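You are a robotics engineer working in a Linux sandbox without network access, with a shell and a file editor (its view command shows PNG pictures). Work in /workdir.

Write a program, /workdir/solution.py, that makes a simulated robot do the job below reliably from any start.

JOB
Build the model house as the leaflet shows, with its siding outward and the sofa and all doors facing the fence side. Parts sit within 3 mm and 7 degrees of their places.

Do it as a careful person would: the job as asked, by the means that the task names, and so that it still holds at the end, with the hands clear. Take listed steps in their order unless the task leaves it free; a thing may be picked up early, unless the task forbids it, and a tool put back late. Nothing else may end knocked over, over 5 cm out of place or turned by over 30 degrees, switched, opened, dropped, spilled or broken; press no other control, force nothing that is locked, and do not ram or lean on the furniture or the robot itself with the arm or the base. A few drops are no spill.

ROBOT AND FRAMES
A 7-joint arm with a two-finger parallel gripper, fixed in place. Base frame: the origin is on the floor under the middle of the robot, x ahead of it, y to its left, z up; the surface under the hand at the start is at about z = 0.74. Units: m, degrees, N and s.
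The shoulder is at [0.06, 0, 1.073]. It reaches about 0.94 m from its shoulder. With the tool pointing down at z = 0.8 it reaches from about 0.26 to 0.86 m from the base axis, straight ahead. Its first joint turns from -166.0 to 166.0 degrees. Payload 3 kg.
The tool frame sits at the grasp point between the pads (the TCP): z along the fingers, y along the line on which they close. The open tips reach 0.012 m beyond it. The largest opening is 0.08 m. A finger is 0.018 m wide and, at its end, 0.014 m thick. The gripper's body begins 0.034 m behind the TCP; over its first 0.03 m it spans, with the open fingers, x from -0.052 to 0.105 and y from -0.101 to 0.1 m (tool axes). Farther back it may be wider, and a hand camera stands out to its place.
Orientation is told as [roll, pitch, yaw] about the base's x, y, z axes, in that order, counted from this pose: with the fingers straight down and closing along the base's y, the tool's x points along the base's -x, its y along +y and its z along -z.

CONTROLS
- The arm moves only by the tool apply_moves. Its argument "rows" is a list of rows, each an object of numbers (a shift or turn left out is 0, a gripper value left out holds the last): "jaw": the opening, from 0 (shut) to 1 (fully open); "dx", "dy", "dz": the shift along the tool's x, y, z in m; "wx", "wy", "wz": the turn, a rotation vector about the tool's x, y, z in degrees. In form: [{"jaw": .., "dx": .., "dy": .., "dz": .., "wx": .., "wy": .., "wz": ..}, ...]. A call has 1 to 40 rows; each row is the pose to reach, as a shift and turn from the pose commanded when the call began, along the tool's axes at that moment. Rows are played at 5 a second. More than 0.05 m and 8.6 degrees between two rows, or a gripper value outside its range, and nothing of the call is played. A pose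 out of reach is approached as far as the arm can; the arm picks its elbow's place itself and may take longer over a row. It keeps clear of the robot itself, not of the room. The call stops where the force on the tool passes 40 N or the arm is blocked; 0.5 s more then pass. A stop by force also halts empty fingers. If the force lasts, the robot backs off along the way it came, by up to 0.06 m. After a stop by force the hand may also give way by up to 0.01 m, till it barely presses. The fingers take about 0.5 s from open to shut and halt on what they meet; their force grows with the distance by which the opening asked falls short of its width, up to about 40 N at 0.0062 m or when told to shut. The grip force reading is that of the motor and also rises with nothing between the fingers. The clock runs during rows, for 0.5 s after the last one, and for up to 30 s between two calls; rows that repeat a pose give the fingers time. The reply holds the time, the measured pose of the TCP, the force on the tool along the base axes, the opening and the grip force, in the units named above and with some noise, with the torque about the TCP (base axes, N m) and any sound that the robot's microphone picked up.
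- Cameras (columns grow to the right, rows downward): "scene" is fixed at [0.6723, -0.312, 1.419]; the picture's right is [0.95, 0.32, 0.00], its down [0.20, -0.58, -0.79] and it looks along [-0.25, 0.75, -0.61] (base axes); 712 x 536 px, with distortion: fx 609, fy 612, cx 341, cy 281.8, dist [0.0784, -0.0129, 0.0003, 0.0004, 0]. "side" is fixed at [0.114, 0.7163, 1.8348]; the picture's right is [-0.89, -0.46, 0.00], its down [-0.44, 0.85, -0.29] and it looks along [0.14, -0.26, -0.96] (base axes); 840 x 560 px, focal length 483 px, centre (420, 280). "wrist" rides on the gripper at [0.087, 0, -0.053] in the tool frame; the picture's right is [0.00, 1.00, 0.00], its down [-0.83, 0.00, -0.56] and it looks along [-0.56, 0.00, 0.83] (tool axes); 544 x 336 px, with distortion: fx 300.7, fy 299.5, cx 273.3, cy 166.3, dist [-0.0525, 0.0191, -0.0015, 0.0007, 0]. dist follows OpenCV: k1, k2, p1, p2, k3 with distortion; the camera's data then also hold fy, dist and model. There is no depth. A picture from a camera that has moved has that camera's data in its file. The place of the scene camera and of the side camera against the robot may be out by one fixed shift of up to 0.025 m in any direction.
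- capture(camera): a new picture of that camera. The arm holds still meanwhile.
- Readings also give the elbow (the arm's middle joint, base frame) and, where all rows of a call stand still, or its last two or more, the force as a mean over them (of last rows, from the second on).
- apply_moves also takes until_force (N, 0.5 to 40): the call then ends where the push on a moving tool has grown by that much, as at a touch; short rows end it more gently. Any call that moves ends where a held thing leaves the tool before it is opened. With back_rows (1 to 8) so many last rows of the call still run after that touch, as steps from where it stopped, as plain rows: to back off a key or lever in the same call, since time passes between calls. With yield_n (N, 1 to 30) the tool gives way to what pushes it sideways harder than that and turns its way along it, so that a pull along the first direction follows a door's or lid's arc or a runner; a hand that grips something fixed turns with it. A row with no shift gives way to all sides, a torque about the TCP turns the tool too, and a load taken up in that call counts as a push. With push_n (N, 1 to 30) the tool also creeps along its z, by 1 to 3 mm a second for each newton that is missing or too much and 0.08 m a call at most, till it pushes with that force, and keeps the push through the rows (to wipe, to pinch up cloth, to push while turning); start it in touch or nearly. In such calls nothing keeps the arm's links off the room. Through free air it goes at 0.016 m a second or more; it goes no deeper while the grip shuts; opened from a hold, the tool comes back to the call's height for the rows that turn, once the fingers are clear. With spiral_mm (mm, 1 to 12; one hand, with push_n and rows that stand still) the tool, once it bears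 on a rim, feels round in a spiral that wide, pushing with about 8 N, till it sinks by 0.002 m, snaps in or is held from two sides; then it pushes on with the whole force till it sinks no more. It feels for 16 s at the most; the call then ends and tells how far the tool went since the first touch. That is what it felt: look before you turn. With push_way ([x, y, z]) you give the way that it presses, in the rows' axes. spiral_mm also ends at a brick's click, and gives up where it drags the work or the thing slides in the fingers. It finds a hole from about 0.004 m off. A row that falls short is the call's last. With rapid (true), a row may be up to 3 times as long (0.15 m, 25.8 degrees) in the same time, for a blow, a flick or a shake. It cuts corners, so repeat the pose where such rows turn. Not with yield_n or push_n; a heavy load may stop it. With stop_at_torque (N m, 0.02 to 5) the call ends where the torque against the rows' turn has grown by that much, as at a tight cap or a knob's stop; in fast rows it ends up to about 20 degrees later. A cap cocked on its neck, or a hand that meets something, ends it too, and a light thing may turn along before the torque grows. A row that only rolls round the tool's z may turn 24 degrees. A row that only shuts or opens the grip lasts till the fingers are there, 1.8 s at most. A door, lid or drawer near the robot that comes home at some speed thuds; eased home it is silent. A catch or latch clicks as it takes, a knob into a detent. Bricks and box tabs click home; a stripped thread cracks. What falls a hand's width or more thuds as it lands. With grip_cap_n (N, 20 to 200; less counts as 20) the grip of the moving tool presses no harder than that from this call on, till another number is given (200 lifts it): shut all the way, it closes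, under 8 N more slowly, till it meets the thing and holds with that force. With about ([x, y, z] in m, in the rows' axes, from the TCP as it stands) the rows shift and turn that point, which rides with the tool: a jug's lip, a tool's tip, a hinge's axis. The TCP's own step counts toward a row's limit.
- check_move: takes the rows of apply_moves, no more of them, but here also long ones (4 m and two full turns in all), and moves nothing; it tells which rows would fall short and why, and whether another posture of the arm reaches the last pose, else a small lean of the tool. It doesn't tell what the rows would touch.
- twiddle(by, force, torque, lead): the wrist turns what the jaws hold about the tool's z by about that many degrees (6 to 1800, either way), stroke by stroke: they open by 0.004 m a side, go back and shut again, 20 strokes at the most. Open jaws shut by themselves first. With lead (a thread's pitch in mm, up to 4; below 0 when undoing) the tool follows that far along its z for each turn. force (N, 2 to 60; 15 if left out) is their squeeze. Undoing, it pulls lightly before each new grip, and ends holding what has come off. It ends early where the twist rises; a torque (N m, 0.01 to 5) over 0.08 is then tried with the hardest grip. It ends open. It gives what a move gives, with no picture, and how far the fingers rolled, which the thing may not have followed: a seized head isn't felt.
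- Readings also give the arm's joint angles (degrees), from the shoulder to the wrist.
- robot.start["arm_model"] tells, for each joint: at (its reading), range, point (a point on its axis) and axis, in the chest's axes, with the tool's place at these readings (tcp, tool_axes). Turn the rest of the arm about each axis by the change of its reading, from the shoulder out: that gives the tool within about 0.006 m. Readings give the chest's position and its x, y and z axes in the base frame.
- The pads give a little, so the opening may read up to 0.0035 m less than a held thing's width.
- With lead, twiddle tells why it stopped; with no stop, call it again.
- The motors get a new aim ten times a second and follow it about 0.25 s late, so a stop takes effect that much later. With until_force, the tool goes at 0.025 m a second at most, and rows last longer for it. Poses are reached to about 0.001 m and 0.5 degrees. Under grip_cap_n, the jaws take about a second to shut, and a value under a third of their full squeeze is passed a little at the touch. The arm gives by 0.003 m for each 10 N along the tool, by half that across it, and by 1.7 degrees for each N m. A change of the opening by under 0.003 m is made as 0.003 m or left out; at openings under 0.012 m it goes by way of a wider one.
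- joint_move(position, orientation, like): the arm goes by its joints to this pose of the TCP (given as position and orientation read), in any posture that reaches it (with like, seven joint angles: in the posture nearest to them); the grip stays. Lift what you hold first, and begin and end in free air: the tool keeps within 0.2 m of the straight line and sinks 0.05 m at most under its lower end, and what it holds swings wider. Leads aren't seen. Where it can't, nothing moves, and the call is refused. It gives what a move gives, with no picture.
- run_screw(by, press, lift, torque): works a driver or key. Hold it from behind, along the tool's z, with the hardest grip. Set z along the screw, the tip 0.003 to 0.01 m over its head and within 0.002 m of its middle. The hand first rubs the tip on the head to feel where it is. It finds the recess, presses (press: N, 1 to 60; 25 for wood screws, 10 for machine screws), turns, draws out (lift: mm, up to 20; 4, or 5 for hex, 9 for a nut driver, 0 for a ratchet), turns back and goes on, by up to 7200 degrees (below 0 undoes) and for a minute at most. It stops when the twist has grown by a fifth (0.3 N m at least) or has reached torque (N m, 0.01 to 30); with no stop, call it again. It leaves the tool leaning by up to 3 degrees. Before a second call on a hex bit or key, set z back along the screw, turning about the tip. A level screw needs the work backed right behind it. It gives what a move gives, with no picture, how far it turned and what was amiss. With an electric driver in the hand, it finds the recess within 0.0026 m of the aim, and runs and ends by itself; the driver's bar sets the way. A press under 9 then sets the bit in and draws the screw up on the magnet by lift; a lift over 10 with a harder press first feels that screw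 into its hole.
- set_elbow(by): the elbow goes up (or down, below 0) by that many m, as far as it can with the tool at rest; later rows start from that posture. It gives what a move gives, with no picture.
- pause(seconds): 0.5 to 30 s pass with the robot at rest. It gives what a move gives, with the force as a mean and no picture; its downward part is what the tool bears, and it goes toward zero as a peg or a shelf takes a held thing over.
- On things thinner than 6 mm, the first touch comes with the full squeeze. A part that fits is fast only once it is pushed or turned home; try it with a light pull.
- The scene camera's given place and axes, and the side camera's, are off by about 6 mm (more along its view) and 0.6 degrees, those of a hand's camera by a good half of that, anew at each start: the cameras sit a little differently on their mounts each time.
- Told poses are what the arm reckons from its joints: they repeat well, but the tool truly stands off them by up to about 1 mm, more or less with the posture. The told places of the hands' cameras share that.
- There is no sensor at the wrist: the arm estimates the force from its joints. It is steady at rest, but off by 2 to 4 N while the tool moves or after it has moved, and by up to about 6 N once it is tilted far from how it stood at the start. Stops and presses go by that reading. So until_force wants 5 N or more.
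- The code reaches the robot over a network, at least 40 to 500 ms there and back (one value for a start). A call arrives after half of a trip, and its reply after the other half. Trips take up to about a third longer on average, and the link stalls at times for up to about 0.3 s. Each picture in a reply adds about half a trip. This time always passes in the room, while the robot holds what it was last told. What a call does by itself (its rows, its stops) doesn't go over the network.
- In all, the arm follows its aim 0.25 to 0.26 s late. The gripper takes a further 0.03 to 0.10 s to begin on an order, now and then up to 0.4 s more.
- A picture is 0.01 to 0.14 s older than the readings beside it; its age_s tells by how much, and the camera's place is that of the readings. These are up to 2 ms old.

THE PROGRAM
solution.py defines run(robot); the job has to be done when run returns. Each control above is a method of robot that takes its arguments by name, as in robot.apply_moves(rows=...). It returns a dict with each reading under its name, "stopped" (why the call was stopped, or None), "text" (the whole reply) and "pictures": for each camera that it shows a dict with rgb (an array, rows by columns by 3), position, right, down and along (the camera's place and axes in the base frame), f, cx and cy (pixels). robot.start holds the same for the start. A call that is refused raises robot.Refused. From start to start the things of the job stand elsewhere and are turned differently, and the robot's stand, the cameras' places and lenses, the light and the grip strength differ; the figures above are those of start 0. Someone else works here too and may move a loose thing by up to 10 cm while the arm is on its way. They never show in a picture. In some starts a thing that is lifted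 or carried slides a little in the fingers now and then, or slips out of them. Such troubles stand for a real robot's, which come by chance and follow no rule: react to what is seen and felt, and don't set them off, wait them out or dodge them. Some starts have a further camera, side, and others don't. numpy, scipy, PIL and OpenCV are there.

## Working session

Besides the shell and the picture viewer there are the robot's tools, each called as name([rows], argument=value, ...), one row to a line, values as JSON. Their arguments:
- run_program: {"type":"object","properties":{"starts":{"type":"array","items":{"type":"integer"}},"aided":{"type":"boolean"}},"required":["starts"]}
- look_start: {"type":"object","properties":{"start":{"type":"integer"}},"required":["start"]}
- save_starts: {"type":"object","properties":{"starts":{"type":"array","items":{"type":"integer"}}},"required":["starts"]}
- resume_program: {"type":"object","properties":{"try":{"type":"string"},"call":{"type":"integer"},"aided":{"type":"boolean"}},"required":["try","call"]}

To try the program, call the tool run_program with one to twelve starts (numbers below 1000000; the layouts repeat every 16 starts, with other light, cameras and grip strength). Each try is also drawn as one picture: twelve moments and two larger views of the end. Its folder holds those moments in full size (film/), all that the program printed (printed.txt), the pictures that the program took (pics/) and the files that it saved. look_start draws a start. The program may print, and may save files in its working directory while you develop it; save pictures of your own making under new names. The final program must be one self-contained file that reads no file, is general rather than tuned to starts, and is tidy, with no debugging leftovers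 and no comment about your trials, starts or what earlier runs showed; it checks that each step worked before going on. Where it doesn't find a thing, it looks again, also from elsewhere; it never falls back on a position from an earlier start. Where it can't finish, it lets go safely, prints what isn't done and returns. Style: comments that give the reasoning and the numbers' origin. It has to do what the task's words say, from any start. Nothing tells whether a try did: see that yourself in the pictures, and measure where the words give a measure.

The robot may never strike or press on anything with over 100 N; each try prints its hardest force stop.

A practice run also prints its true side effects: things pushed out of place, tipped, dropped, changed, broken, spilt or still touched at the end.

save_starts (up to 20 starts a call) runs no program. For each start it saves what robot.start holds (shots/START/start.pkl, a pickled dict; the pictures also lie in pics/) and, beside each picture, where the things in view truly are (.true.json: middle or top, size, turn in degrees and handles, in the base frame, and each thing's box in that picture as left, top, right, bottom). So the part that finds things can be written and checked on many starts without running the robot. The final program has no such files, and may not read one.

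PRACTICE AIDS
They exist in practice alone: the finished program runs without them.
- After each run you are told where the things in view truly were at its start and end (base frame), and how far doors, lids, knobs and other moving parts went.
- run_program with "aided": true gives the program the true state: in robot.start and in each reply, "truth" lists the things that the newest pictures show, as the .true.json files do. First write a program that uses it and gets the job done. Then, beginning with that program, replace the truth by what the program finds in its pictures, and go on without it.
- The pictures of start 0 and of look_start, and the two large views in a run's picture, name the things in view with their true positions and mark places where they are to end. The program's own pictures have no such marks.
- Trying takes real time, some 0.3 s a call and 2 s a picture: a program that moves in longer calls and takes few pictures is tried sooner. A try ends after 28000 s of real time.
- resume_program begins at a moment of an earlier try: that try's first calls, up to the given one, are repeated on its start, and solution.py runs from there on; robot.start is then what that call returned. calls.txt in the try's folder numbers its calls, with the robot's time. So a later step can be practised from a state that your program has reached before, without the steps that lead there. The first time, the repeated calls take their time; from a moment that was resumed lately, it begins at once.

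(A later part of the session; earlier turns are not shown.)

```bash
cd /workdir; cat src/e_arm.py src/f_plan.py src/g_move.py
```

```text
# ---------------------------------------------------------------- the arm

DOWN = pose(rot=np.diag([-1.0, 1.0, -1.0]))   # the tool at orientation [0, 0, 0]
# From the arm model: the shoulder, the two long links with their elbow offset,
# and the way from the TCP back and aside to the wrist's middle joint.
SHOULDER = np.array([0.06, 0.0, 1.073])
UPPER_ARM, FOREARM, ELBOW_ASIDE, WRIST_BACK, WRIST_ASIDE = 0.316, 0.384, 0.0825, 0.207, 0.088
# The elbow is straight at 27 degrees; 40 keeps 5 mm of reach in hand.
JOINT_RANGES = np.array([(-164, 164), (-99, 99), (-164, 164), (40, 174),
                         (-164, 164), (-33, 179), (-209, 119)], float)


def dot(a, b):
    return (a * b).sum(-1, keepdims=True)


def signed_angle(a, b, axis):
    return np.degrees(np.arctan2(dot(np.cross(a, b), axis), dot(a, b)))


def reach_for(tools):
    """For one pose or many: the joint angles with the elbow straight up, the wrist and its hinge."""
    along = tools[..., :3, 2]
    flange = tools[..., :3, 3] - WRIST_BACK * along - SHOULDER
    upper, fore = np.hypot(UPPER_ARM, ELBOW_ASIDE), np.hypot(FOREARM, ELBOW_ASIDE)
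    lead1, lead2 = np.arctan2(ELBOW_ASIDE, UPPER_ARM), np.arctan2(ELBOW_ASIDE, FOREARM)
    forearm = unit(flange * [1, 1, 0])
    # The wrist's offset lies in the plane of forearm and tool, which depends on it in turn.
    for _ in range(5):
        aside = unit(forearm - dot(forearm, along) * along)
        aside *= np.sign(dot(aside * [1, 1, 0], flange))
        wrist = flange - WRIST_ASIDE * aside
        span, out = np.sqrt(dot(wrist, wrist)), unit(wrist * [1, 1, 0])
        bend = np.arccos(np.clip((span ** 2 - upper ** 2 - fore ** 2) / (2 * upper * fore), -1, 1)) + lead1 + lead2
        lift = np.arccos(np.clip((span ** 2 + upper ** 2 - fore ** 2) / (2 * span * upper), -1, 1))
        lean = np.arccos(wrist[..., 2:] / span) - lift - lead1
        forearm = np.sin(lean + bend) * out + np.cos(lean + bend) * Z
    hinge = np.cross(aside, along)
    angles = [signed_angle(X, out, Z), np.degrees(lean), 0 * lean, np.degrees(bend),
              signed_angle(np.cross(Z, out), hinge, forearm), signed_angle(forearm, along, hinge),
              wrap(signed_angle(-aside, tools[..., :3, 0], along) + 45) - 45]
    return np.concatenate(angles, -1), wrist + SHOULDER, hinge


def joint_room(angles):
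    """How many degrees the tightest joint has left."""
    return np.minimum(angles - JOINT_RANGES[:, 0], JOINT_RANGES[:, 1] - angles).min(-1)


def bearing(point):
    return np.degrees(np.arctan2(point[1] - SHOULDER[1], point[0] - SHOULDER[0]))


def stance(tool):
    """The tool's twist and lean (two angles) against the arm's own direction.

    The twist is counted so that it never runs through the last joint's stop.
    """
    rot = turn(Z, -bearing(tool[:3, 3])) @ tool @ DOWN
    twist = wrap(np.degrees(np.arctan2(rot[1, 0] - rot[0, 1], rot[0, 0] + rot[1, 1])) - 45) + 45
    return np.r_[twist, np.degrees(step_of(rot @ turn(Z, -twist))[3:5])]


def with_stance(point, angles):
    lean = from_step(np.radians([0, 0, 0, angles[1], angles[2], 0]))
    return pose(point) @ turn(Z, bearing(point)) @ lean @ turn(Z, angles[0]) @ DOWN


def swing(a, b):
    """Poses on the way from a to b: straight, but bent round the robot where it is near."""
    near = min(0.30, *(np.linalg.norm((t[:3, 3] - SHOULDER)[:2]) for t in (a, b)))
    first, last = stance(a), stance(b)
    count = int(max(apart(a, b)[0] / 0.025, np.abs(last - first).max() / 10)) + 1
    out = [a]
    for share in np.arange(1, count + 1) / count:
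        point = (1 - share) * a[:3, 3] + share * b[:3, 3] - SHOULDER
        point[:2] *= max(1, near / np.linalg.norm(point[:2]))
        out.append(with_stance(point + SHOULDER, first + share * (last - first)))
    return out


def between(a, b, share):
    return a @ from_step(share * step_of(inv(a) @ b))


class Trouble(Exception):
    """A step went wrong; the next try starts from what is seen then."""


class Arm:
    """Moves the tool through poses, and keeps the last readings.

    Rows count from the commanded pose, which is never told. It is reckoned as the aim,
    with a Kalman filter that learns from the readings in free air.
    """
    ROW_SHIFT, ROW_TURN = 0.045, 8.0   # just under the limits for a row
    # The joints stick, so the tool stops about this far from its aim (m and radians).
    SCATTER = np.diag([0.4 * MM] * 3 + [np.radians(0.2)] * 3) ** 2

    def __init__(self, robot):
        self.robot, self.skew, self.gripping = robot, np.eye(4), False
        self.note(robot.start)
        self.aim, self.doubt = self.at, self.SCATTER

    def note(self, reply):
        rot = Rotation.from_euler("xyz", reply["orientation"], degrees=True).as_matrix()
        self.at = self.skew @ pose(reply["position"], rot) @ DOWN
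        self.width, self.joints = reply["grip_width"], np.array(reply["joint angles"])
        self.force, self.stopped = np.array(reply["ft_force"]), reply["stopped"]

    def play(self, poses, opening=None, **options):
        """One call; tells whether the tool got to the last pose."""
        start = self.aim
        steps = [step_of(inv(start) @ p) for p in poses]
        rows = [dict(zip(("dx", "dy", "dz", "wx", "wy", "wz"), map(float, np.r_[s[:3], np.degrees(s[3:])])))
                for s in steps]
        for row in rows if opening is not None else ():
            row["jaw"] = float(np.clip(opening / FULL_OPENING, 0, 1))
        self.note(self.robot.apply_moves(rows=rows, **options))
        there = not self.stopped and apart(self.at, poses[-1])[0] < 6 * MM
        if self.stopped and "row's line" in self.stopped:
            line = [between(a, b, share) for a, b in zip([start, *poses], poses) for share in np.linspace(0, 1, 21)]
            self.aim = min(line, key=lambda p: np.linalg.norm((p - self.at)[:3, 3]))
        else:
            self.aim = poses[-1] if there else self.at
        carry = carry_over(pose((start - self.aim)[:3, 3]))
        self.doubt = carry @ self.doubt @ carry.T + self.SCATTER * ([0.05] * 3 + [0.002] * 3 if there else 0.5)
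        if self.gripping and self.width < 2 * MM:   # the thinnest part has 4.5 mm
            self.gripping = False
            raise Trouble("it slipped out of the fingers")
        return there

    def learn(self):
        """Corrects the aim by a reading in free air."""
        gain = self.doubt @ np.linalg.inv(self.doubt + self.SCATTER)
        error = gain @ np.r_[(self.at - self.aim)[:3, 3], step_of(self.at @ inv(self.aim))[3:]]
        self.aim = pose(self.aim[:3, 3] + error[:3], (from_step(error) @ self.aim)[:3, :3])
        self.doubt = self.doubt - gain @ self.doubt

    def go(self, path, opening=None, row=ROW_SHIFT, **options):
        """Follows a list of poses, starting and ending gently; tells whether it got there."""
        path = [self.aim, *path]
        sizes = [apart(a, b) for a, b in zip(path, path[1:])]
        marks = np.cumsum([0] + [max(d / row, angle / self.ROW_TURN, 1e-6) for d, angle in sizes])
        ease = np.ones(int(marks[-1]) + 3 if marks[-1] > 1 else 1)
        if len(ease) > 4:
            ease[[1, -2]] = 0.7
        if len(ease) > 2:
            ease[[0, -1]] = 0.35
        poses = []
        for mark in np.cumsum(ease) / ease.sum() * marks[-1]:
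            k = min(np.searchsorted(marks, mark), len(sizes)) - 1
            poses.append(between(path[k], path[k + 1], (mark - marks[k]) / (marks[k + 1] - marks[k])))
        while poses:
            # Rotation vectors count from the call's first pose, so a call turns by less than half a turn.
            count = next((i for i, p in enumerate(poses[:40]) if apart(self.aim, p)[1] > 170), 40)
            if not self.play(poses[:count], opening, **options):
                return False
            poses = poses[count:]
        if not options:
            self.learn()
        return True

    def grip(self, opening):
        self.gripping = False
        self.play([self.aim], opening)

    def feel_down(self, push, width):
        """Presses straight down and feels round in a spiral for the way in."""
        self.play([self.aim] * 3, push_n=push, spiral_mm=width / MM, push_way=(-self.aim[2, :3]).tolist())
        self.aim = self.at

    def jump(self, tool):
        """Goes by the joints, into the posture with the elbow up; tells whether it could."""
        angles = Rotation.from_matrix((tool @ DOWN)[:3, :3]).as_euler("xyz", degrees=True)
        try:
            self.note(self.robot.joint_move(position=tool[:3, 3].tolist(), orientation=angles.tolist(),
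                                            like=reach_for(tool)[0].tolist()))
        except self.robot.Refused:
            return False
        self.aim, self.doubt = self.at, self.SCATTER
        return not self.stopped

    def look(self):
        """A picture. Its told place and the readings differ by a nearly steady shift of about 1 mm;
        the readings are brought into the pictures' frame."""
        view = View(self.robot.capture(camera="wrist")["pictures"]["wrist"], self.width)
        change = pose(0.4 * (view.tool - self.at)[:3, 3])
        self.skew, self.at, self.aim = change @ self.skew, change @ self.at, change @ self.aim
        return view


def aimed(target, heading, dip, distance):
    """The tool pose whose camera looks at a point, along a heading and this far below level."""
    own_dip = np.degrees(np.arcsin(TOLD_MOUNT[2, 2]))
    tool = turn(Z, heading) @ turn(Y, dip - own_dip) @ DOWN
    return pose(target - apply(tool @ TOLD_MOUNT, distance * Z)) @ tool
# ---------------------------------------------------------------- planning grasps

def skin(corners, step):
    """Points about a step apart (mm in, m out) on the faces of a convex solid."""
    points = []
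    for a, b, c in corners[ConvexHull(corners).simplices]:
        n = int(max(np.linalg.norm([a - b, b - c, c - a], axis=1)) / step) + 1
        points += [a + (b - a) * i / n + (c - a) * j / n for i in range(n + 1) for j in range(n + 1 - i)]
    _, first = np.unique(np.round(np.array(points) / step), axis=0, return_index=True)
    return np.r_[corners, np.array(points)[first]] * MM


@functools.cache
def skin_of(shape):
    return np.concatenate([skin(corners / MM, 5) for corners in shape.corners])


# The hand in tool axes, from its data and side views: body, plug, camera, its bracket and the
# last link with its handle. A finger is taken as the hull of its tip and its slanting shank.
HAND = np.concatenate([
    skin(np.r_[box(36, 202, (-35, -34)), box(64, 206, (-105, -95))], 8),
    skin(box((-53, -20), 36, (-100, -44)), 8), skin(box((72, 106), 40, (-75, -36)), 8),
    skin(box((20, 85), 30, (-100, -58)), 12), skin(drum(190, -150, -108, 16), 20)])
HAND_CORNERS = HAND[ConvexHull(HAND).vertices]
FINGER_SKIN = skin(np.r_[box(18, (0, 14.4), (-5, 12)), box(21, (0, 27), (-34, -21))], 3)
PAD_SPOTS = np.array([(x, 0, z) for x in np.linspace(-8, 8, 9) for z in np.linspace(-4, 10, 8)])
WRIST_RADIUS = 0.062
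STANDOFF = 0.06   # this far above a grasp, the part is in the middle of the hand camera's picture


def finger_points(opening):
    one = FINGER_SKIN + opening / 2 * Y
    return np.r_[one, one * [1, -1, 1]]


class Room:
    """Obstacles, each with all that lies under it: what clears them can also go straight up."""

    def __init__(self, bodies, floor):
        solids = [(planes @ inv(body.at), apply(body.at, corners))
                  for body in bodies for planes, corners in zip(body.shape.solids, body.shape.corners)]
        self.floor = floor
        self.planes = [planes[planes[:, 2] > -0.5] for planes, _ in solids]
        self.lows = np.reshape([corners.min(0) - Z for _, corners in solids], (-1, 3))
        self.highs = np.reshape([corners.max(0) for _, corners in solids], (-1, 3))

    def gap(self, points, enough):
        """The least distance (a lower bound) of the points from the obstacles, up to enough."""
        low, high = points.min(0), points.max(0)
        least = min(enough, low[2] - self.floor)
        for k in np.flatnonzero(np.maximum(low - self.highs, self.lows - high).max(1) < least):
            near = points[((points < self.highs[k] + least) & (points > self.lows[k] - least)).all(1)]
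            if len(near):
                least = min(least, (near @ self.planes[k][:, :3].T + self.planes[k][:, 3]).max(1).min())
        return least

    def hand_gap(self, tool, wrist, hinge, enough):
        """The same for the hand without its fingers, and for the wrist."""
        wrist = wrist + np.outer([-0.05, 0, 0.05], hinge)
        return min(self.gap(apply(tool, HAND), enough), self.gap(wrist, enough + WRIST_RADIUS) - WRIST_RADIUS)

    def passes(self, tools, load, margin):
        """Whether the arm reaches all these poses with room round the hand and its load."""
        angles, wrists, hinges = reach_for(np.array(tools))
        return joint_room(angles).min() > 0 and all(
            min(self.gap(apply(tool, load), margin), self.hand_gap(tool, wrist, hinge, margin)) > 0.99 * margin
            for tool, wrist, hinge in zip(tools, wrists, hinges))


class Grasp:
    """The tool's pose in a part's frame, the width between the pads, and how poor a hold it is."""

    def __init__(self, tool, width, cost):
        self.tool, self.width, self.cost = tool, width, cost


@functools.cache
def grasps_of(shape):
    out = []
    for corners, axes in shape.grips:
        low, high = corners.min(0), corners.max(0)
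        middle, half = (low + high) / 2, (high - low) / 2
        for k in map("xyz".index, axes):
            i, j = [n for n in range(3) if n != k]
            marks = [sorted({0.0, *(s * (half[n] - d) for s in (-1, 1) for d in (-5, -2, 0, 2, 5, 9) if d < half[n])})
                     for n in (i, j)]
            # A face narrower than the pad is held as well as it can be once the pad covers it.
            full = min(len(PAD_SPOTS), np.prod(np.minimum(2 * half[[i, j]], 16)) / 4)
            for angle in range(0, 360, 10):
                closing = np.eye(3)[k]
                along = apply(turn(closing, angle), -np.eye(3)[j])
                axes_there = np.c_[np.cross(closing, along), closing, along]
                for a, b in itertools.product(*marks):
                    tool = pose(middle + a * np.eye(3)[i] + b * np.eye(3)[j], axes_there)
                    pad = apply(tool, PAD_SPOTS)
                    touch = pad[(np.abs(pad - middle) <= half + 0.01)[:, [i, j]].all(1)]
                    if len(touch) < max(0.4 * full, 8):
                        continue
                    # Off-centre holds let the part's weight and the push of seating it turn it.
                    lever = touch.mean(0) - shape.middle / MM
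                    cost = 4 * max(0, 1 - len(touch) / full) + 0.03 * np.linalg.norm(lever[:2])
                    cost += 0.03 * abs(tool[:3, 0] @ (touch.mean(0) - tool[:3, 3])) + 0.008 * half[k]
                    tool[:3, 3] *= MM
                    depth = ((shape.hull - tool[:3, 3]) @ -along).max()
                    if depth < 0.030 or shape.clearance(apply(tool, HAND[::3])).min() > 4 * MM:
                        out += [Grasp(tool @ turn(Z, flip), 2 * half[k] * MM, cost) for flip in (0, 180)]
    return out


class Hold:
    """A way to have a grasp on a part that lies somewhere: in which of its like poses, and how wide."""

    def __init__(self, like, opening, cost):
        self.like, self.opening, self.cost = like, opening, cost


class Leg:
    """One carry: from a start to an end, with one grasp."""

    def __init__(self, start, end, grasp, take, leave):
        self.start, self.end, self.grasp, self.take, self.leave = start, end, grasp, take, leave
        self.cost = grasp.cost + take.cost + leave.cost


class Stand:
    """All grasps on a part in one pose: cheap lower bounds of their costs, and true costs on demand."""

    def __init__(self, body, room):
        self.body, self.room, self.judged = body, room, {}
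        self.grasps = grasps_of(body.shape)
        self.tools = body.at @ np.array(body.shape.likes)[:, None] @ np.array([g.tool for g in self.grasps])
        lean = np.degrees(np.arccos(np.clip(-self.tools[..., 2, 2], -1, 1)))
        lowest = (self.tools[..., 2, :3] @ HAND_CORNERS.T).min(-1) + self.tools[..., 2, 3]
        fair = (lean < 62) & (lowest > room.floor + 3 * MM)
        tools, lean = self.tools[fair], lean[fair]
        angles, *wrist = reach_for(tools)
        joints = np.minimum(joint_room(angles), joint_room(reach_for(raised(tools, 1.5 * STANDOFF))[0]))
        self.wrists, self.floors = np.zeros((*fair.shape, 2, 3)), np.full(fair.shape, np.inf)
        self.wrists[fair] = np.stack(wrist, 1)
        self.floors[fair] = np.where(joints > 3, lean / 30 + (lean / 40) ** 2 + 0.002 * np.abs(angles[:, 6])
                                     + np.maximum(0, 20 / np.maximum(joints, 3) - 1) / 2, np.inf)

    def judge(self, k, index, taking):
        tool, grasp, shape = self.tools[k, index], self.grasps[index], self.body.shape
        hand = self.room.hand_gap(tool, *self.wrists[k, index], 15 * MM)
        best = None
        for spare in () if hand < 4 * MM else (7 * MM, 4 * MM, 2 * MM) if taking else (3 * MM, 2 * MM):
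            # Openings under 12 mm are made by way of a wider one.
            opening = float(np.clip(grasp.width + 2 * spare, 12.5 * MM, FULL_OPENING))
            points = finger_points(opening)
            gap = self.room.gap(apply(tool, points), 2.5 * MM)
            if gap > 1 * MM:
                # The fingers must also get past the part itself on their way down or up.
                path = np.concatenate([apply(raised(tool, h), points) for h in (0, 0.008, 0.02)])
                own = shape.clearance(apply(inv(self.body.at @ shape.likes[k]), path)).min()
                cost = 2 * (2.5 * MM / gap - 1) + max(0, (5 if taking else 3) * MM / max(own, 1e-6) - 1)
                if own > 0.9 * MM and (best is None or cost < best[0]):
                    best = cost, opening
                if cost < 0.01:
                    break
        return best and Hold(shape.likes[k], best[1], best[0] + self.floors[k, index] + 15 * MM / hand - 1)

    def hold(self, index, taking):
        """The best Hold for one grasp, or None."""
        if (index, taking) not in self.judged:
            best = None
            for k in np.argsort(self.floors[:, index]):
                if self.floors[k, index] >= (best.cost - 0.05 if best else np.inf):
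                    break
                hold = self.judge(k, index, taking)
                if hold and (best is None or hold.cost < best.cost):
                    best = hold
            self.judged[index, taking] = best
        return self.judged[index, taking]

    def carry_to(self, end, limit=np.inf):
        """The cheapest Leg to another Stand, if there is one under the limit."""
        floors = np.array([g.cost for g in self.grasps]) + self.floors.min(0) + end.floors.min(0)
        best = None
        for tried, index in enumerate(np.argsort(floors)):
            # The longer the search has lasted, the less a small gain is worth.
            if floors[index] >= limit - (0.1 + 0.004 * tried if best else 0):
                break
            leave = end.hold(index, False)
            take = leave and self.hold(index, True)
            leg = take and Leg(self.body, end.body, self.grasps[index], take, leave)
            if leg and leg.cost < limit:
                best, limit = leg, leg.cost
        return best
# ---------------------------------------------------------------- moving among the things

TABLE = 0.74          # roughly; it is measured on the base
CLEAR = 0.02          # kept round the hand and its load on the way
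TALLEST = {"thing": 0.30, "part": 0.09, "loose part": 0.06}   # leaflet, wall in the rack, roof


class Mover:
    """Knows what lies where, and moves the hand among it."""

    def __init__(self, robot):
        self.arm, self.sight = Arm(robot), Finder()
        self.things, self.carriers = {}, {}
        self.table = TABLE
        self.unknown = TALLEST["thing"]   # up to this height something unknown may stand anywhere
        self.held = None

    def put(self, body, carrier=None):
        self.things[body.name], self.carriers[body.name] = body, carrier

    def follow(self, body):
        """Takes a new pose of a known thing; what it carries moves along."""
        move = body.at @ inv(self.things[body.name].at)
        self.things[body.name] = body
        for rider in list(self.things.values()):
            if self.carriers[rider.name] == body.name:
                self.follow(rider.moved(move @ rider.at))

    def others(self, name=None):
        """All that may hide the named thing."""
        return [b for b in [*self.things.values(), self.held] if b and b.name != name]

    def room(self, without=None, unknown=0.0):
        return Room([b for b in self.things.values() if b.name != without], self.table + unknown)

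    def load(self, opening):
        points = finger_points(max(opening or 0, self.arm.width))
        return np.r_[points, apply(self.held.at, skin_of(self.held.shape))] if self.held else points

    def way_to(self, target, opening=None):
        """Up, across and down, no higher than the things in between require; None if there is none."""
        room, load, start = self.room(unknown=self.unknown), self.load(opening), self.arm.aim
        for level in np.arange(min(start[2, 3], target[2, 3]), self.table + 0.45, 0.015):
            path = swing(*(raised(p, max(0, level - p[2, 3])) for p in (start, target)))
            if room.passes(path, load, CLEAR):
                return [*path, target]
        return None

    def travel(self, target, opening=None):
        path = self.way_to(target, opening)
        if not (path and self.arm.go(path, opening)):
            self.go_round(target, opening)

    def go_round(self, target, opening):
        """Where the straight way fails, the arm goes by its joints, high above everything."""
        high = self.table + TALLEST["thing"] + 0.1
        above = [with_stance(np.r_[(SHOULDER + (p[:3, 3] - SHOULDER) * min(1, 0.6 / np.linalg.norm(p[:3, 3] - SHOULDER)))[:2], high],
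                             stance(p) * [1, 0, 0]) for p in (self.arm.aim, target)]
        self.arm.go(self.way_to(above[0]) or [raised(self.arm.aim, high - self.arm.aim[2, 3])])
        path = self.arm.jump(above[1]) and self.way_to(target, opening)
        if not (path and self.arm.go(path, opening)):
            raise Trouble("the arm can't get there")

    def look_at(self, target, distance, dip, headings):
        """A picture of a point, from the first of these headings that the arm has room for."""
        room, load = self.room(unknown=self.unknown), self.load(FULL_OPENING)
        for farther, steeper in ((0, 0), (0, 8), (0, -8), (0.04, 0), (0.04, 16), (0.04, -16), (0.1, 0), (0.1, 25), (0.1, -25)):
            for heading in headings:
                tool = aimed(target, heading, dip + steeper, distance + farther)
                if joint_room(reach_for(tool)[0]) > 8 and room.passes([tool], load, CLEAR):
                    self.travel(tool, None if self.held else FULL_OPENING)
                    return self.arm.look()
        return None
```

```bash
cd /workdir; cat src/h_survey.py src/i_build.py
```

```text
# ---------------------------------------------------------------- the survey

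LIKELY, SURE = 1.0, 1.35   # of a Finding's merit: edges and paint each count up to 1
LEAD = 0.06                # what one way round must have over the other to be believed


def lawn_in(picture):
    """Roughly where a fixed camera sees the most grass green within reach, or None."""
    view = View(picture)
    red, green, blue = cv2.split(view.smooth)
    rows, columns = np.nonzero((green > 1.18 * red) & (green > 1.35 * blue) & (green > 25))
    rays = np.c_[(np.c_[columns, rows] - view.centre) / view.focal, np.ones(len(rows))] @ view.told[:3, :3].T
    points = view.told[:3, 3] + rays * (TABLE - view.told[2, 3]) / rays[:, 2:]
    points = points[np.linalg.norm(points - SHOULDER, axis=1) < 0.94]
    if len(points) < 200:
        return None
    points = points[np.linalg.norm(points - np.median(points, axis=0), axis=1) < 1.1 * BASE.radius]
    return np.percentile(points, [3, 97], axis=0).mean(0) if len(points) else None


class Surveyor(Mover):
    """Finds the things on the table with the hand camera."""

    def survey(self):
        self.views, self.outline = [], None
        self.find_base()
        self.find_leaflet()
        self.unknown = TALLEST["part"]
        self.scan(0)
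        self.calibrate()
        self.find_rack()
        for name, shape in LOOSE.items():
            self.put(self.find(name, shape))
        self.unknown = TALLEST["loose part"]

    def add_view(self, target, distance, dip, headings):
        view = self.look_at(np.array(target), distance, dip, headings)
        self.views += [view] if view else []
        return [view] if view else []

    def find_base(self):
        hints = [lawn_in(picture) for name, picture in self.arm.robot.start["pictures"].items() if name != "wrist"]
        ahead = bearing(self.arm.at[:3, 3])
        sweep = [apply(flat(*SHOULDER[:2], TABLE, ahead + a), 0.52 * X) for a in (0, 35, -35, 70, -70)]
        for point in [h for h in hints if h is not None] + sweep:
            for aside in (25, -25):
                self.add_view(point, 0.43, 64, [bearing(point) + aside, bearing(point)])
            self.sight.take_white(self.views)
            found = self.candidates(self.views, "base", BASE, point, 0.35)
            if found and found[0].paint > 0.5:
                body, _ = self.sight.fit(self.views, found[0].body, [], (10, 10, 10, 1, 1, 3), (12, 8, 5, 3))
                return self.put(body)
        raise Trouble("the base wasn't found")

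    def find_leaflet(self):
        """It stands behind the base and faces the robot; the hand has to keep off it."""
        base = self.things["base"]
        away = base.at @ turn(Z, 0 if base.at[:2, 1] @ base.at[:2, 3] > 0 else 180)
        body, behind = Body("leaflet", LEAFLET, away), apply(away, (0, 0.22, 0.04))
        for aside in (0, 20, -20):
            starts = [away @ flat(0, 0.2, BASE.low[2], a) for a in range(-33, 34, 3)]
            found = self.sight.locate(self.views[-4:], body, [base], starts, 0.15, (5, 5, 5, 1, 1, 3))[0]
            if found.merit > LIKELY:
                return self.put(found.body)
            self.add_view(behind, 0.5, 50, [bearing(behind) + aside])
        raise Trouble("the leaflet wasn't found")

    def scan(self, aside):
        """Two rows of pictures along the table, which the leaflet stands square to."""
        square = flat(*self.things["base"].at[:2, 3], self.table, yaw_of(self.things["leaflet"].at))
        heading = yaw_of(square) + 90 + aside
        near = [(x, -0.22, 0.35, 80) for x in (-0.33, -0.11, 0.11, 0.33, 0.5)]
        far = [(x, y, 0.38, 62) for x, y in ((0.5, 0.1), (0.3, 0.1), (-0.35, 0))]
        for x, y, distance, dip in near + far:
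            point = apply(square, (x, y, 0))
            self.add_view(point, distance, dip, [heading, bearing(point)])
        self.sight.take_white(self.views)

    def calibrate(self):
        """The base seen with the hand turned all round tells where the camera really sits."""
        middle = self.things["base"].at[:3, 3]
        for aside, dip in ((150, 72), (75, 56), (-80, 56)):
            self.add_view(middle, 0.3, dip, bearing(middle) + aside * np.array([1, 0.85, 0.7]))
        base, _ = self.sight.fit(self.views, self.things["base"], self.others("base"), (10, 10, 10, 0.3, 0.3, 3),
                                 (12, 8, 5, 3, 2), calibrate=True)
        # The base leaves the camera's height open by a few mm; the fingers in the pictures settle it.
        rough, known = self.sight.mount, fingers(FULL_OPENING)
        for nearer in (0, 2.5 * MM, -2.5 * MM):
            self.sight.mount = shift(z=nearer) @ rough
            base, _ = self.sight.fit(self.views, base, self.others("base"), (3, 3, 3, 0.2, 0.2, 1), (10, 6, 4, 2),
                                     calibrate=True, known=known)
            if min(self.sight.quality(self.views, body, self.others(body.name))[0] for body in [base, *known]) > 0.6:
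                break
        else:
            raise Trouble("the camera couldn't be calibrated")
        self.table = base.at[2, 3] + BASE.low[2]
        self.put(self.standing(base))
        self.put(self.sight.fit(self.views, self.standing(self.things["leaflet"]), self.others("leaflet"),
                                RESTING, (8, 5, 3))[0])
        self.outline = self.sight.table_outline(self.views, middle, self.table)

    def standing(self, body):
        """The body set level on the table."""
        return body.moved(flat(*body.at[:2, 3], self.table - body.shape.low[2], yaw_of(body.at)))

    def candidates(self, views, name, shape, centre, span):
        """Findings of a shape standing on the table at the likeliest patches of paint, the best first."""
        others, room, found = self.others(name), self.room(name, -1), []
        height = self.table + min(0.6 * (shape.high - shape.low)[2], 0.025)
        feet = self.sight.seeds(views, shape, height, centre, span, others) * [1, 1, 0] + self.table * Z
        if self.outline:
            feet = feet[self.outline.clearance(feet - 0.01 * Z) < 5 * MM]
        for foot in [f for f in feet if room.gap(f[None], 5 * MM) > 4 * MM][:6]:
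            near = self.sight.best_views(views, foot, 3)
            if near and not (found and found[-1].merit > SURE):
                found.append(self.sight.standing_near(near, Body(name, shape, np.eye(4)), others, self.table,
                                                      foot, 0.01 + 0.5 * shape.radius))
        return sorted(found, key=lambda f: -f.merit)

    def confirm(self, views, finding):
        """Looks closer, and at its front or back, unless a Finding is plain; gives a body or None."""
        name, shape, close = finding.body.name, finding.body.shape, []
        for look in range(3):
            middle = apply(finding.body.at, shape.middle)
            seen, lead = close + self.sight.best_views(views, middle, 2 if close else 3), np.inf
            if close:
                finding = self.sight.standing_near(seen, finding.body, self.others(name), self.table, middle,
                                                   0.005 + 0.2 * shape.radius)
            if shape.period == 360 and shape is not FULL_RACK:
                finding, rival = self.sight.either_way(seen, finding.body, self.others(name))
                lead = finding.merit - rival.merit
            if close and finding.merit < LIKELY:
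                return None
            if (finding.merit > SURE or close) and lead > LEAD / (1 + len(close)):
                return self.standing(finding.body)
            if look < 2:
                faces = yaw_of(finding.body.at) + np.array([90, -90, 60, -60, 120, -120])
                headings = faces if shape.period == 360 else bearing(middle) + np.array([0, 45, -45, 90])
                headings = sorted(headings, key=lambda h: abs(wrap(h - bearing(middle) - 30)))
                self.put(finding.body)
                close += self.add_view(middle, 0.19 + shape.radius, 50, np.roll(headings, -3 * look))
                del self.things[name]
        return None

    def find(self, name, shape):
        """Looks for a thing in the pictures so far, then in new ones from other sides."""
        for aside in (30, -30, None):
            found = self.candidates(self.views, name, shape, self.things["base"].at[:2, 3], 0.75)
            for finding in [f for f in found if f.merit > 0.8 * LIKELY][:3]:
                body = self.confirm(self.views, finding)
                if body:
                    return body
            if aside:
                self.scan(aside)
        raise Trouble(f"the {name} wasn't found")

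    def find_again(self, name):
        """Looks for a thing that has gone from its place: round that place first, then everywhere."""
        old = self.things.pop(name)
        point, self.views = apply(old.at, old.shape.middle), []
        self.add_view(point, 0.3, 70, bearing(point) + np.array([0, 40, -40]))
        self.put(self.find(name, old.shape))

    def find_rack(self):
        """Finds the rack and its end with the fences, then which wall stands where and which way round."""
        self.put(self.standing(self.find("rack", FULL_RACK)))
        rack, views = self.things["rack"].at, []
        middle = apply(rack, 0.03 * Z)
        for heading in sorted(yaw_of(rack) + np.array([90, -90]), key=lambda h: abs(wrap(h - bearing(middle)))):
            views += self.add_view(middle, 0.28, 58, heading + np.array([0, 15, -15, 30, -30]))
            rack = max((self.fences_on(views, rack @ turn(Z, way)) for way in (0, 180)),
                       key=lambda found: sum(f.merit for f in found))
            self.put(rack[0].body)
            contents = rack[1:] + self.walls_on(views, rack[0].body.at)
            rack = rack[0].body.at
            if len(contents) == 6 and min(f.merit for f in contents) > LIKELY:
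                for finding in contents:
                    self.put(finding.body.moved(flat(*finding.body.at[:2, 3], rack[2, 3], yaw_of(finding.body.at))), "rack")
                return
        raise Trouble("the parts in the rack couldn't be told apart")

    def fences_on(self, views, at):
        """Findings of a rack about this pose and of the two fences in it."""
        views = views + self.sight.best_views(self.views, at[:3, 3], 2)
        rack = self.sight.locate(views, Body("rack", FULL_RACK, at), self.others("rack"), [at], 10 * MM)[0]
        rack.body = self.standing(rack.body)
        slots = [rack.body.at @ shift(x * MM, y * MM) for x, y in RACK_FENCE_SLOTS]
        fences = [self.sight.locate(views, Body(f"fence {k + 1}", FENCE, slot), [rack.body], [slot], 4 * MM)[0]
                  for k, slot in enumerate(slots)]
        return [Finding(Body("rack", RACK, rack.body.at), rack.edges, rack.paint), *fences]

    def walls_on(self, views, at):
        """Findings of the four walls in the rack, or none if two orders fit about as well."""
        unnamed = [Body(f"wall {k + 1}", WALLS["end wall"], at @ shift(x * MM, y * MM))
                   for k, (x, y) in enumerate(RACK_WALL_SLOTS)]
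        found = [{shape: self.sight.either_way(views, Body(wall.name, shape, wall.at), self.others() + unnamed)[0]
                  for shape in WALLS.values()} for wall in unnamed]
        wanted = [step.shape for step in STEPS if step.shape in WALLS.values()]
        orders = [[slot[shape] for slot, shape in zip(found, order)] for order in set(itertools.permutations(wanted))]
        best, rival = sorted(orders, key=lambda order: -sum(w.merit for w in order))[:2]
        return best if sum(w.merit - r.merit for w, r in zip(best, rival)) > LEAD else []
# ---------------------------------------------------------------- building

# Leeways for a fit, in mm along and degrees about the axes of the base frame or, in hand, of the tool.
LEVEL = (3, 3, 0.5, 0.1, 0.1, 1)
PLAY = (0.5, 0.5, 0.1, 0.1, 0.1, 0.4)
IN_RACK = (2, 2, 0.3, 0.7, 0.7, 1)
IN_HAND = (0.7, 0.15, 0.3, 0.3, 0.8, 0.3)
SLIPPED = (2, 0.15, 2, 0.3, 2, 0.3)
SEATED = (1, 1, 1.5, 1, 1, 2)
# N. A touch is the least that the force reading tells; much more turns a wall in the fingers.
TOUCH, PUSH = 5, 10


class Builder(Surveyor):
    """Takes the parts to their places."""

    def __init__(self, robot):
        super().__init__(robot)
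        self.built = {"base": "base", "rack": "rack"}   # the name of the thing that each finished step used

    def build(self):
        for step in [step for step in STEPS if step.name not in self.built]:
            for _ in range(6):
                try:
                    self.do(step)
                    break
                except Trouble as trouble:
                    print(f"{step.name}: {trouble}")
                    self.recover()
            else:
                raise Trouble(f"the {step.name} couldn't be built in")

    def recover(self):
        if self.held:
            raise Trouble("still holding")
        self.arm.go([raised(self.arm.aim, STANDOFF)])

    def goal(self, place):
        return self.things[self.built[place.carrier]].at @ place.at

    def do(self, step):
        parts = [b for b in self.things.values() if b.shape is step.shape and b.name not in self.built.values()]
        place = None
        while place is not step.place:
            routes = [route for route in (self.route(self.things[part.name], step.place) for part in parts) if route]
            if not routes:
                raise Trouble("there is no way to take it to its place")
            _, leg, place = min(routes, key=lambda route: route[0])
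            self.take(leg)
            self.set_down(leg, place)
        self.built[step.name] = leg.start.name

    def parks(self, part):
        """Places where a part can be set down, to be taken another way."""
        if part.shape is FENCE:
            return [Place("rack", (x, y, 0, 0), TAB_DEEP) for x, y in RACK_WALL_SLOTS[1:3]]
        return []

    def route(self, part, home):
        """The cheapest way home as (cost, first Leg, where that ends), or None."""
        room = self.room(part.name)
        start, end = Stand(part, room), Stand(part.moved(self.goal(home)), room)
        leg = start.carry_to(end)
        best = leg and (leg.cost, leg, home)
        for place in self.parks(part) if not best or best[0] > 4 else ():
            if apart(self.goal(place), part.at)[0] > 0.01:
                park, limit = Stand(part.moved(self.goal(place)), room), (best[0] if best else np.inf) - 1.5
                second = park.carry_to(end, limit)
                first = second and start.carry_to(park, limit - second.cost)
                if first:
                    best = first.cost + second.cost + 1.5, first, place
        return best

    def see_carrier(self, views, name):
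        """Measures anew what stands on the table under the named thing, then that thing itself."""
        under = name
        while self.carriers[under]:
            under = self.carriers[under]
        body, _ = self.sight.fit(views, self.standing(self.things[under]), self.others(under), LEVEL, (5, 3, 2))
        self.follow(body)
        if under != name:
            self.follow(self.sight.fit(views, self.things[name], self.others(name), PLAY, (3, 2))[0])
        return Finding(body, *self.sight.quality(views, body, self.others(under)))

    def see_part(self, views, part):
        """A Finding of a part about where it was."""
        near = turned_about_middle(part.shape, part.at, Z, (-8, -4, 0, 4, 8) if part.shape.period else [0])
        return self.sight.locate(views, part, self.others(part.name), near, 8 * MM)[0]

    def take(self, leg):
        name, like, grasp = leg.start.name, leg.take.like, leg.grasp
        self.travel(raised(leg.start.at @ like @ grasp.tool, STANDOFF), leg.take.opening)
        views = [self.arm.look()]
        if self.carriers[name]:
            part, _ = self.sight.fit(views, self.things[name], self.others(name), IN_RACK, (6, 4, 2))
            found = Finding(part, *self.sight.quality(views, part, self.others(name)))
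        else:
            found = self.see_part(views, self.things[name])
        if found.merit < LIKELY:
            self.find_again(name)
            raise Trouble("it isn't where it was")
        self.follow(found.body)
        tool = found.body.at @ like @ grasp.tool
        self.arm.go([raised(tool, 0.75 * STANDOFF)])
        if not self.arm.go([tool], row=0.005, until_force=PUSH):
            raise Trouble("the fingers met something")
        self.arm.learn()
        # Closing centres the part between the pads and squares it; along the pads it stays put.
        off = step_of(inv(self.arm.at) @ tool) * [1, 0, 1, 0, 1, 0]
        self.arm.grip(0)
        if not -4.5 * MM < self.arm.width - grasp.width < 1.5 * MM:
            self.arm.grip(leg.take.opening)
            raise Trouble("the jaws didn't close on it")
        self.held = Body(name, found.body.shape, from_step(off) @ inv(grasp.tool), held=True)
        self.arm.gripping = True
        del self.things[name]
        self.lift(0.045)

    def lift(self, height):
        """Straight up, slowly at first."""
        self.arm.play([raised(self.arm.aim, h) for h in (0.003, 0.008, 0.015, (0.015 + height) / 2, height)])

    def see_held(self, view):
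        """Measures how the part sits in the fingers; it may have slid along the pads."""
        held, others = self.held, self.others(self.held.name)
        near, _ = self.sight.fit([view], held, others, IN_HAND, (4, 2))
        stayed = Finding(near, *self.sight.quality([view], near, others))
        starts = [turn(Y, a) @ held.at for a in np.arange(-12, 13, 3)]
        slid = self.sight.locate([view], held, others, starts, 14 * MM, SLIPPED, (X, Z))[0]
        moved = np.linalg.norm(apply(slid.body.at, held.shape.hull) - apply(held.at, held.shape.hull), axis=1).max()
        self.held = slid.body if moved > 3 * MM and slid.merit > stayed.merit + 0.15 else stayed.body
        return stayed, slid

    def set_down(self, leg, place):
        def tool_for(offset):
            return self.goal(place) @ offset @ leg.leave.like @ inv(self.held.at)

        def miss():
            return (self.arm.at @ self.held.at - self.goal(place))[:3, 3]

        def height():
            return miss()[2]

        def look():
            view = self.arm.look()
            self.see_carrier([view], self.built[place.carrier])
            self.see_held(view)

        def lower(force):
            self.arm.go([tool_for(shift(z=-2.5 * MM))], row=1.2 * MM, until_force=force)

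        self.travel(raised(tool_for(place.lead_in[0]), 0.02))
        look()
        for attempt in range(6):
            if height() > place.entry + 5 * MM:
                self.arm.go([tool_for(place.lead_in[0])], row=0.012)
                if not self.arm.go([tool_for(p) for p in place.lead_in[1:]], row=3 * MM, until_force=TOUCH):
                    look()
                    continue
                self.arm.learn()
            else:
                self.arm.go([tool_for(shift(z=place.entry + 8 * MM))], row=4 * MM)
                self.arm.go([tool_for(shift(z=place.entry + 3 * MM))], row=3 * MM)
            lower(TOUCH)
            if height() > place.seat:
                look()
            if height() > place.entry - 1.5 * MM and np.linalg.norm(miss()[:2]) < 1.2 * MM:
                self.arm.feel_down(PUSH, 3 * MM)
                look()
            if place.seat < height() < place.entry - 1.5 * MM:
                self.arm.go([raised(self.arm.aim, -height() - 2.5 * MM)], row=1.2 * MM, until_force=PUSH)
            if height() < place.seat:
                break
        else:
            raise Trouble("it doesn't go in")
        name = self.held.name
        self.put(Body(name, self.held.shape, self.goal(place)), self.built[place.carrier])
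        self.held = None
        self.arm.grip(leg.leave.opening)
        self.lift(STANDOFF)
        self.check_placed(name, place)

    def check_placed(self, name, place):
        views = [self.arm.look()]
        self.see_carrier(views, self.built[place.carrier])
        part, _ = self.sight.fit(views, self.things[name], self.others(name), SEATED, (5, 3, 2))
        found = Finding(part, *self.sight.quality(views, part, self.others(name)))
        return found


def run(robot):
    builder = Builder(robot)
    try:
        builder.survey()
        builder.build()
    except Trouble as trouble:
        print(f"Not finished: {trouble}.")
```

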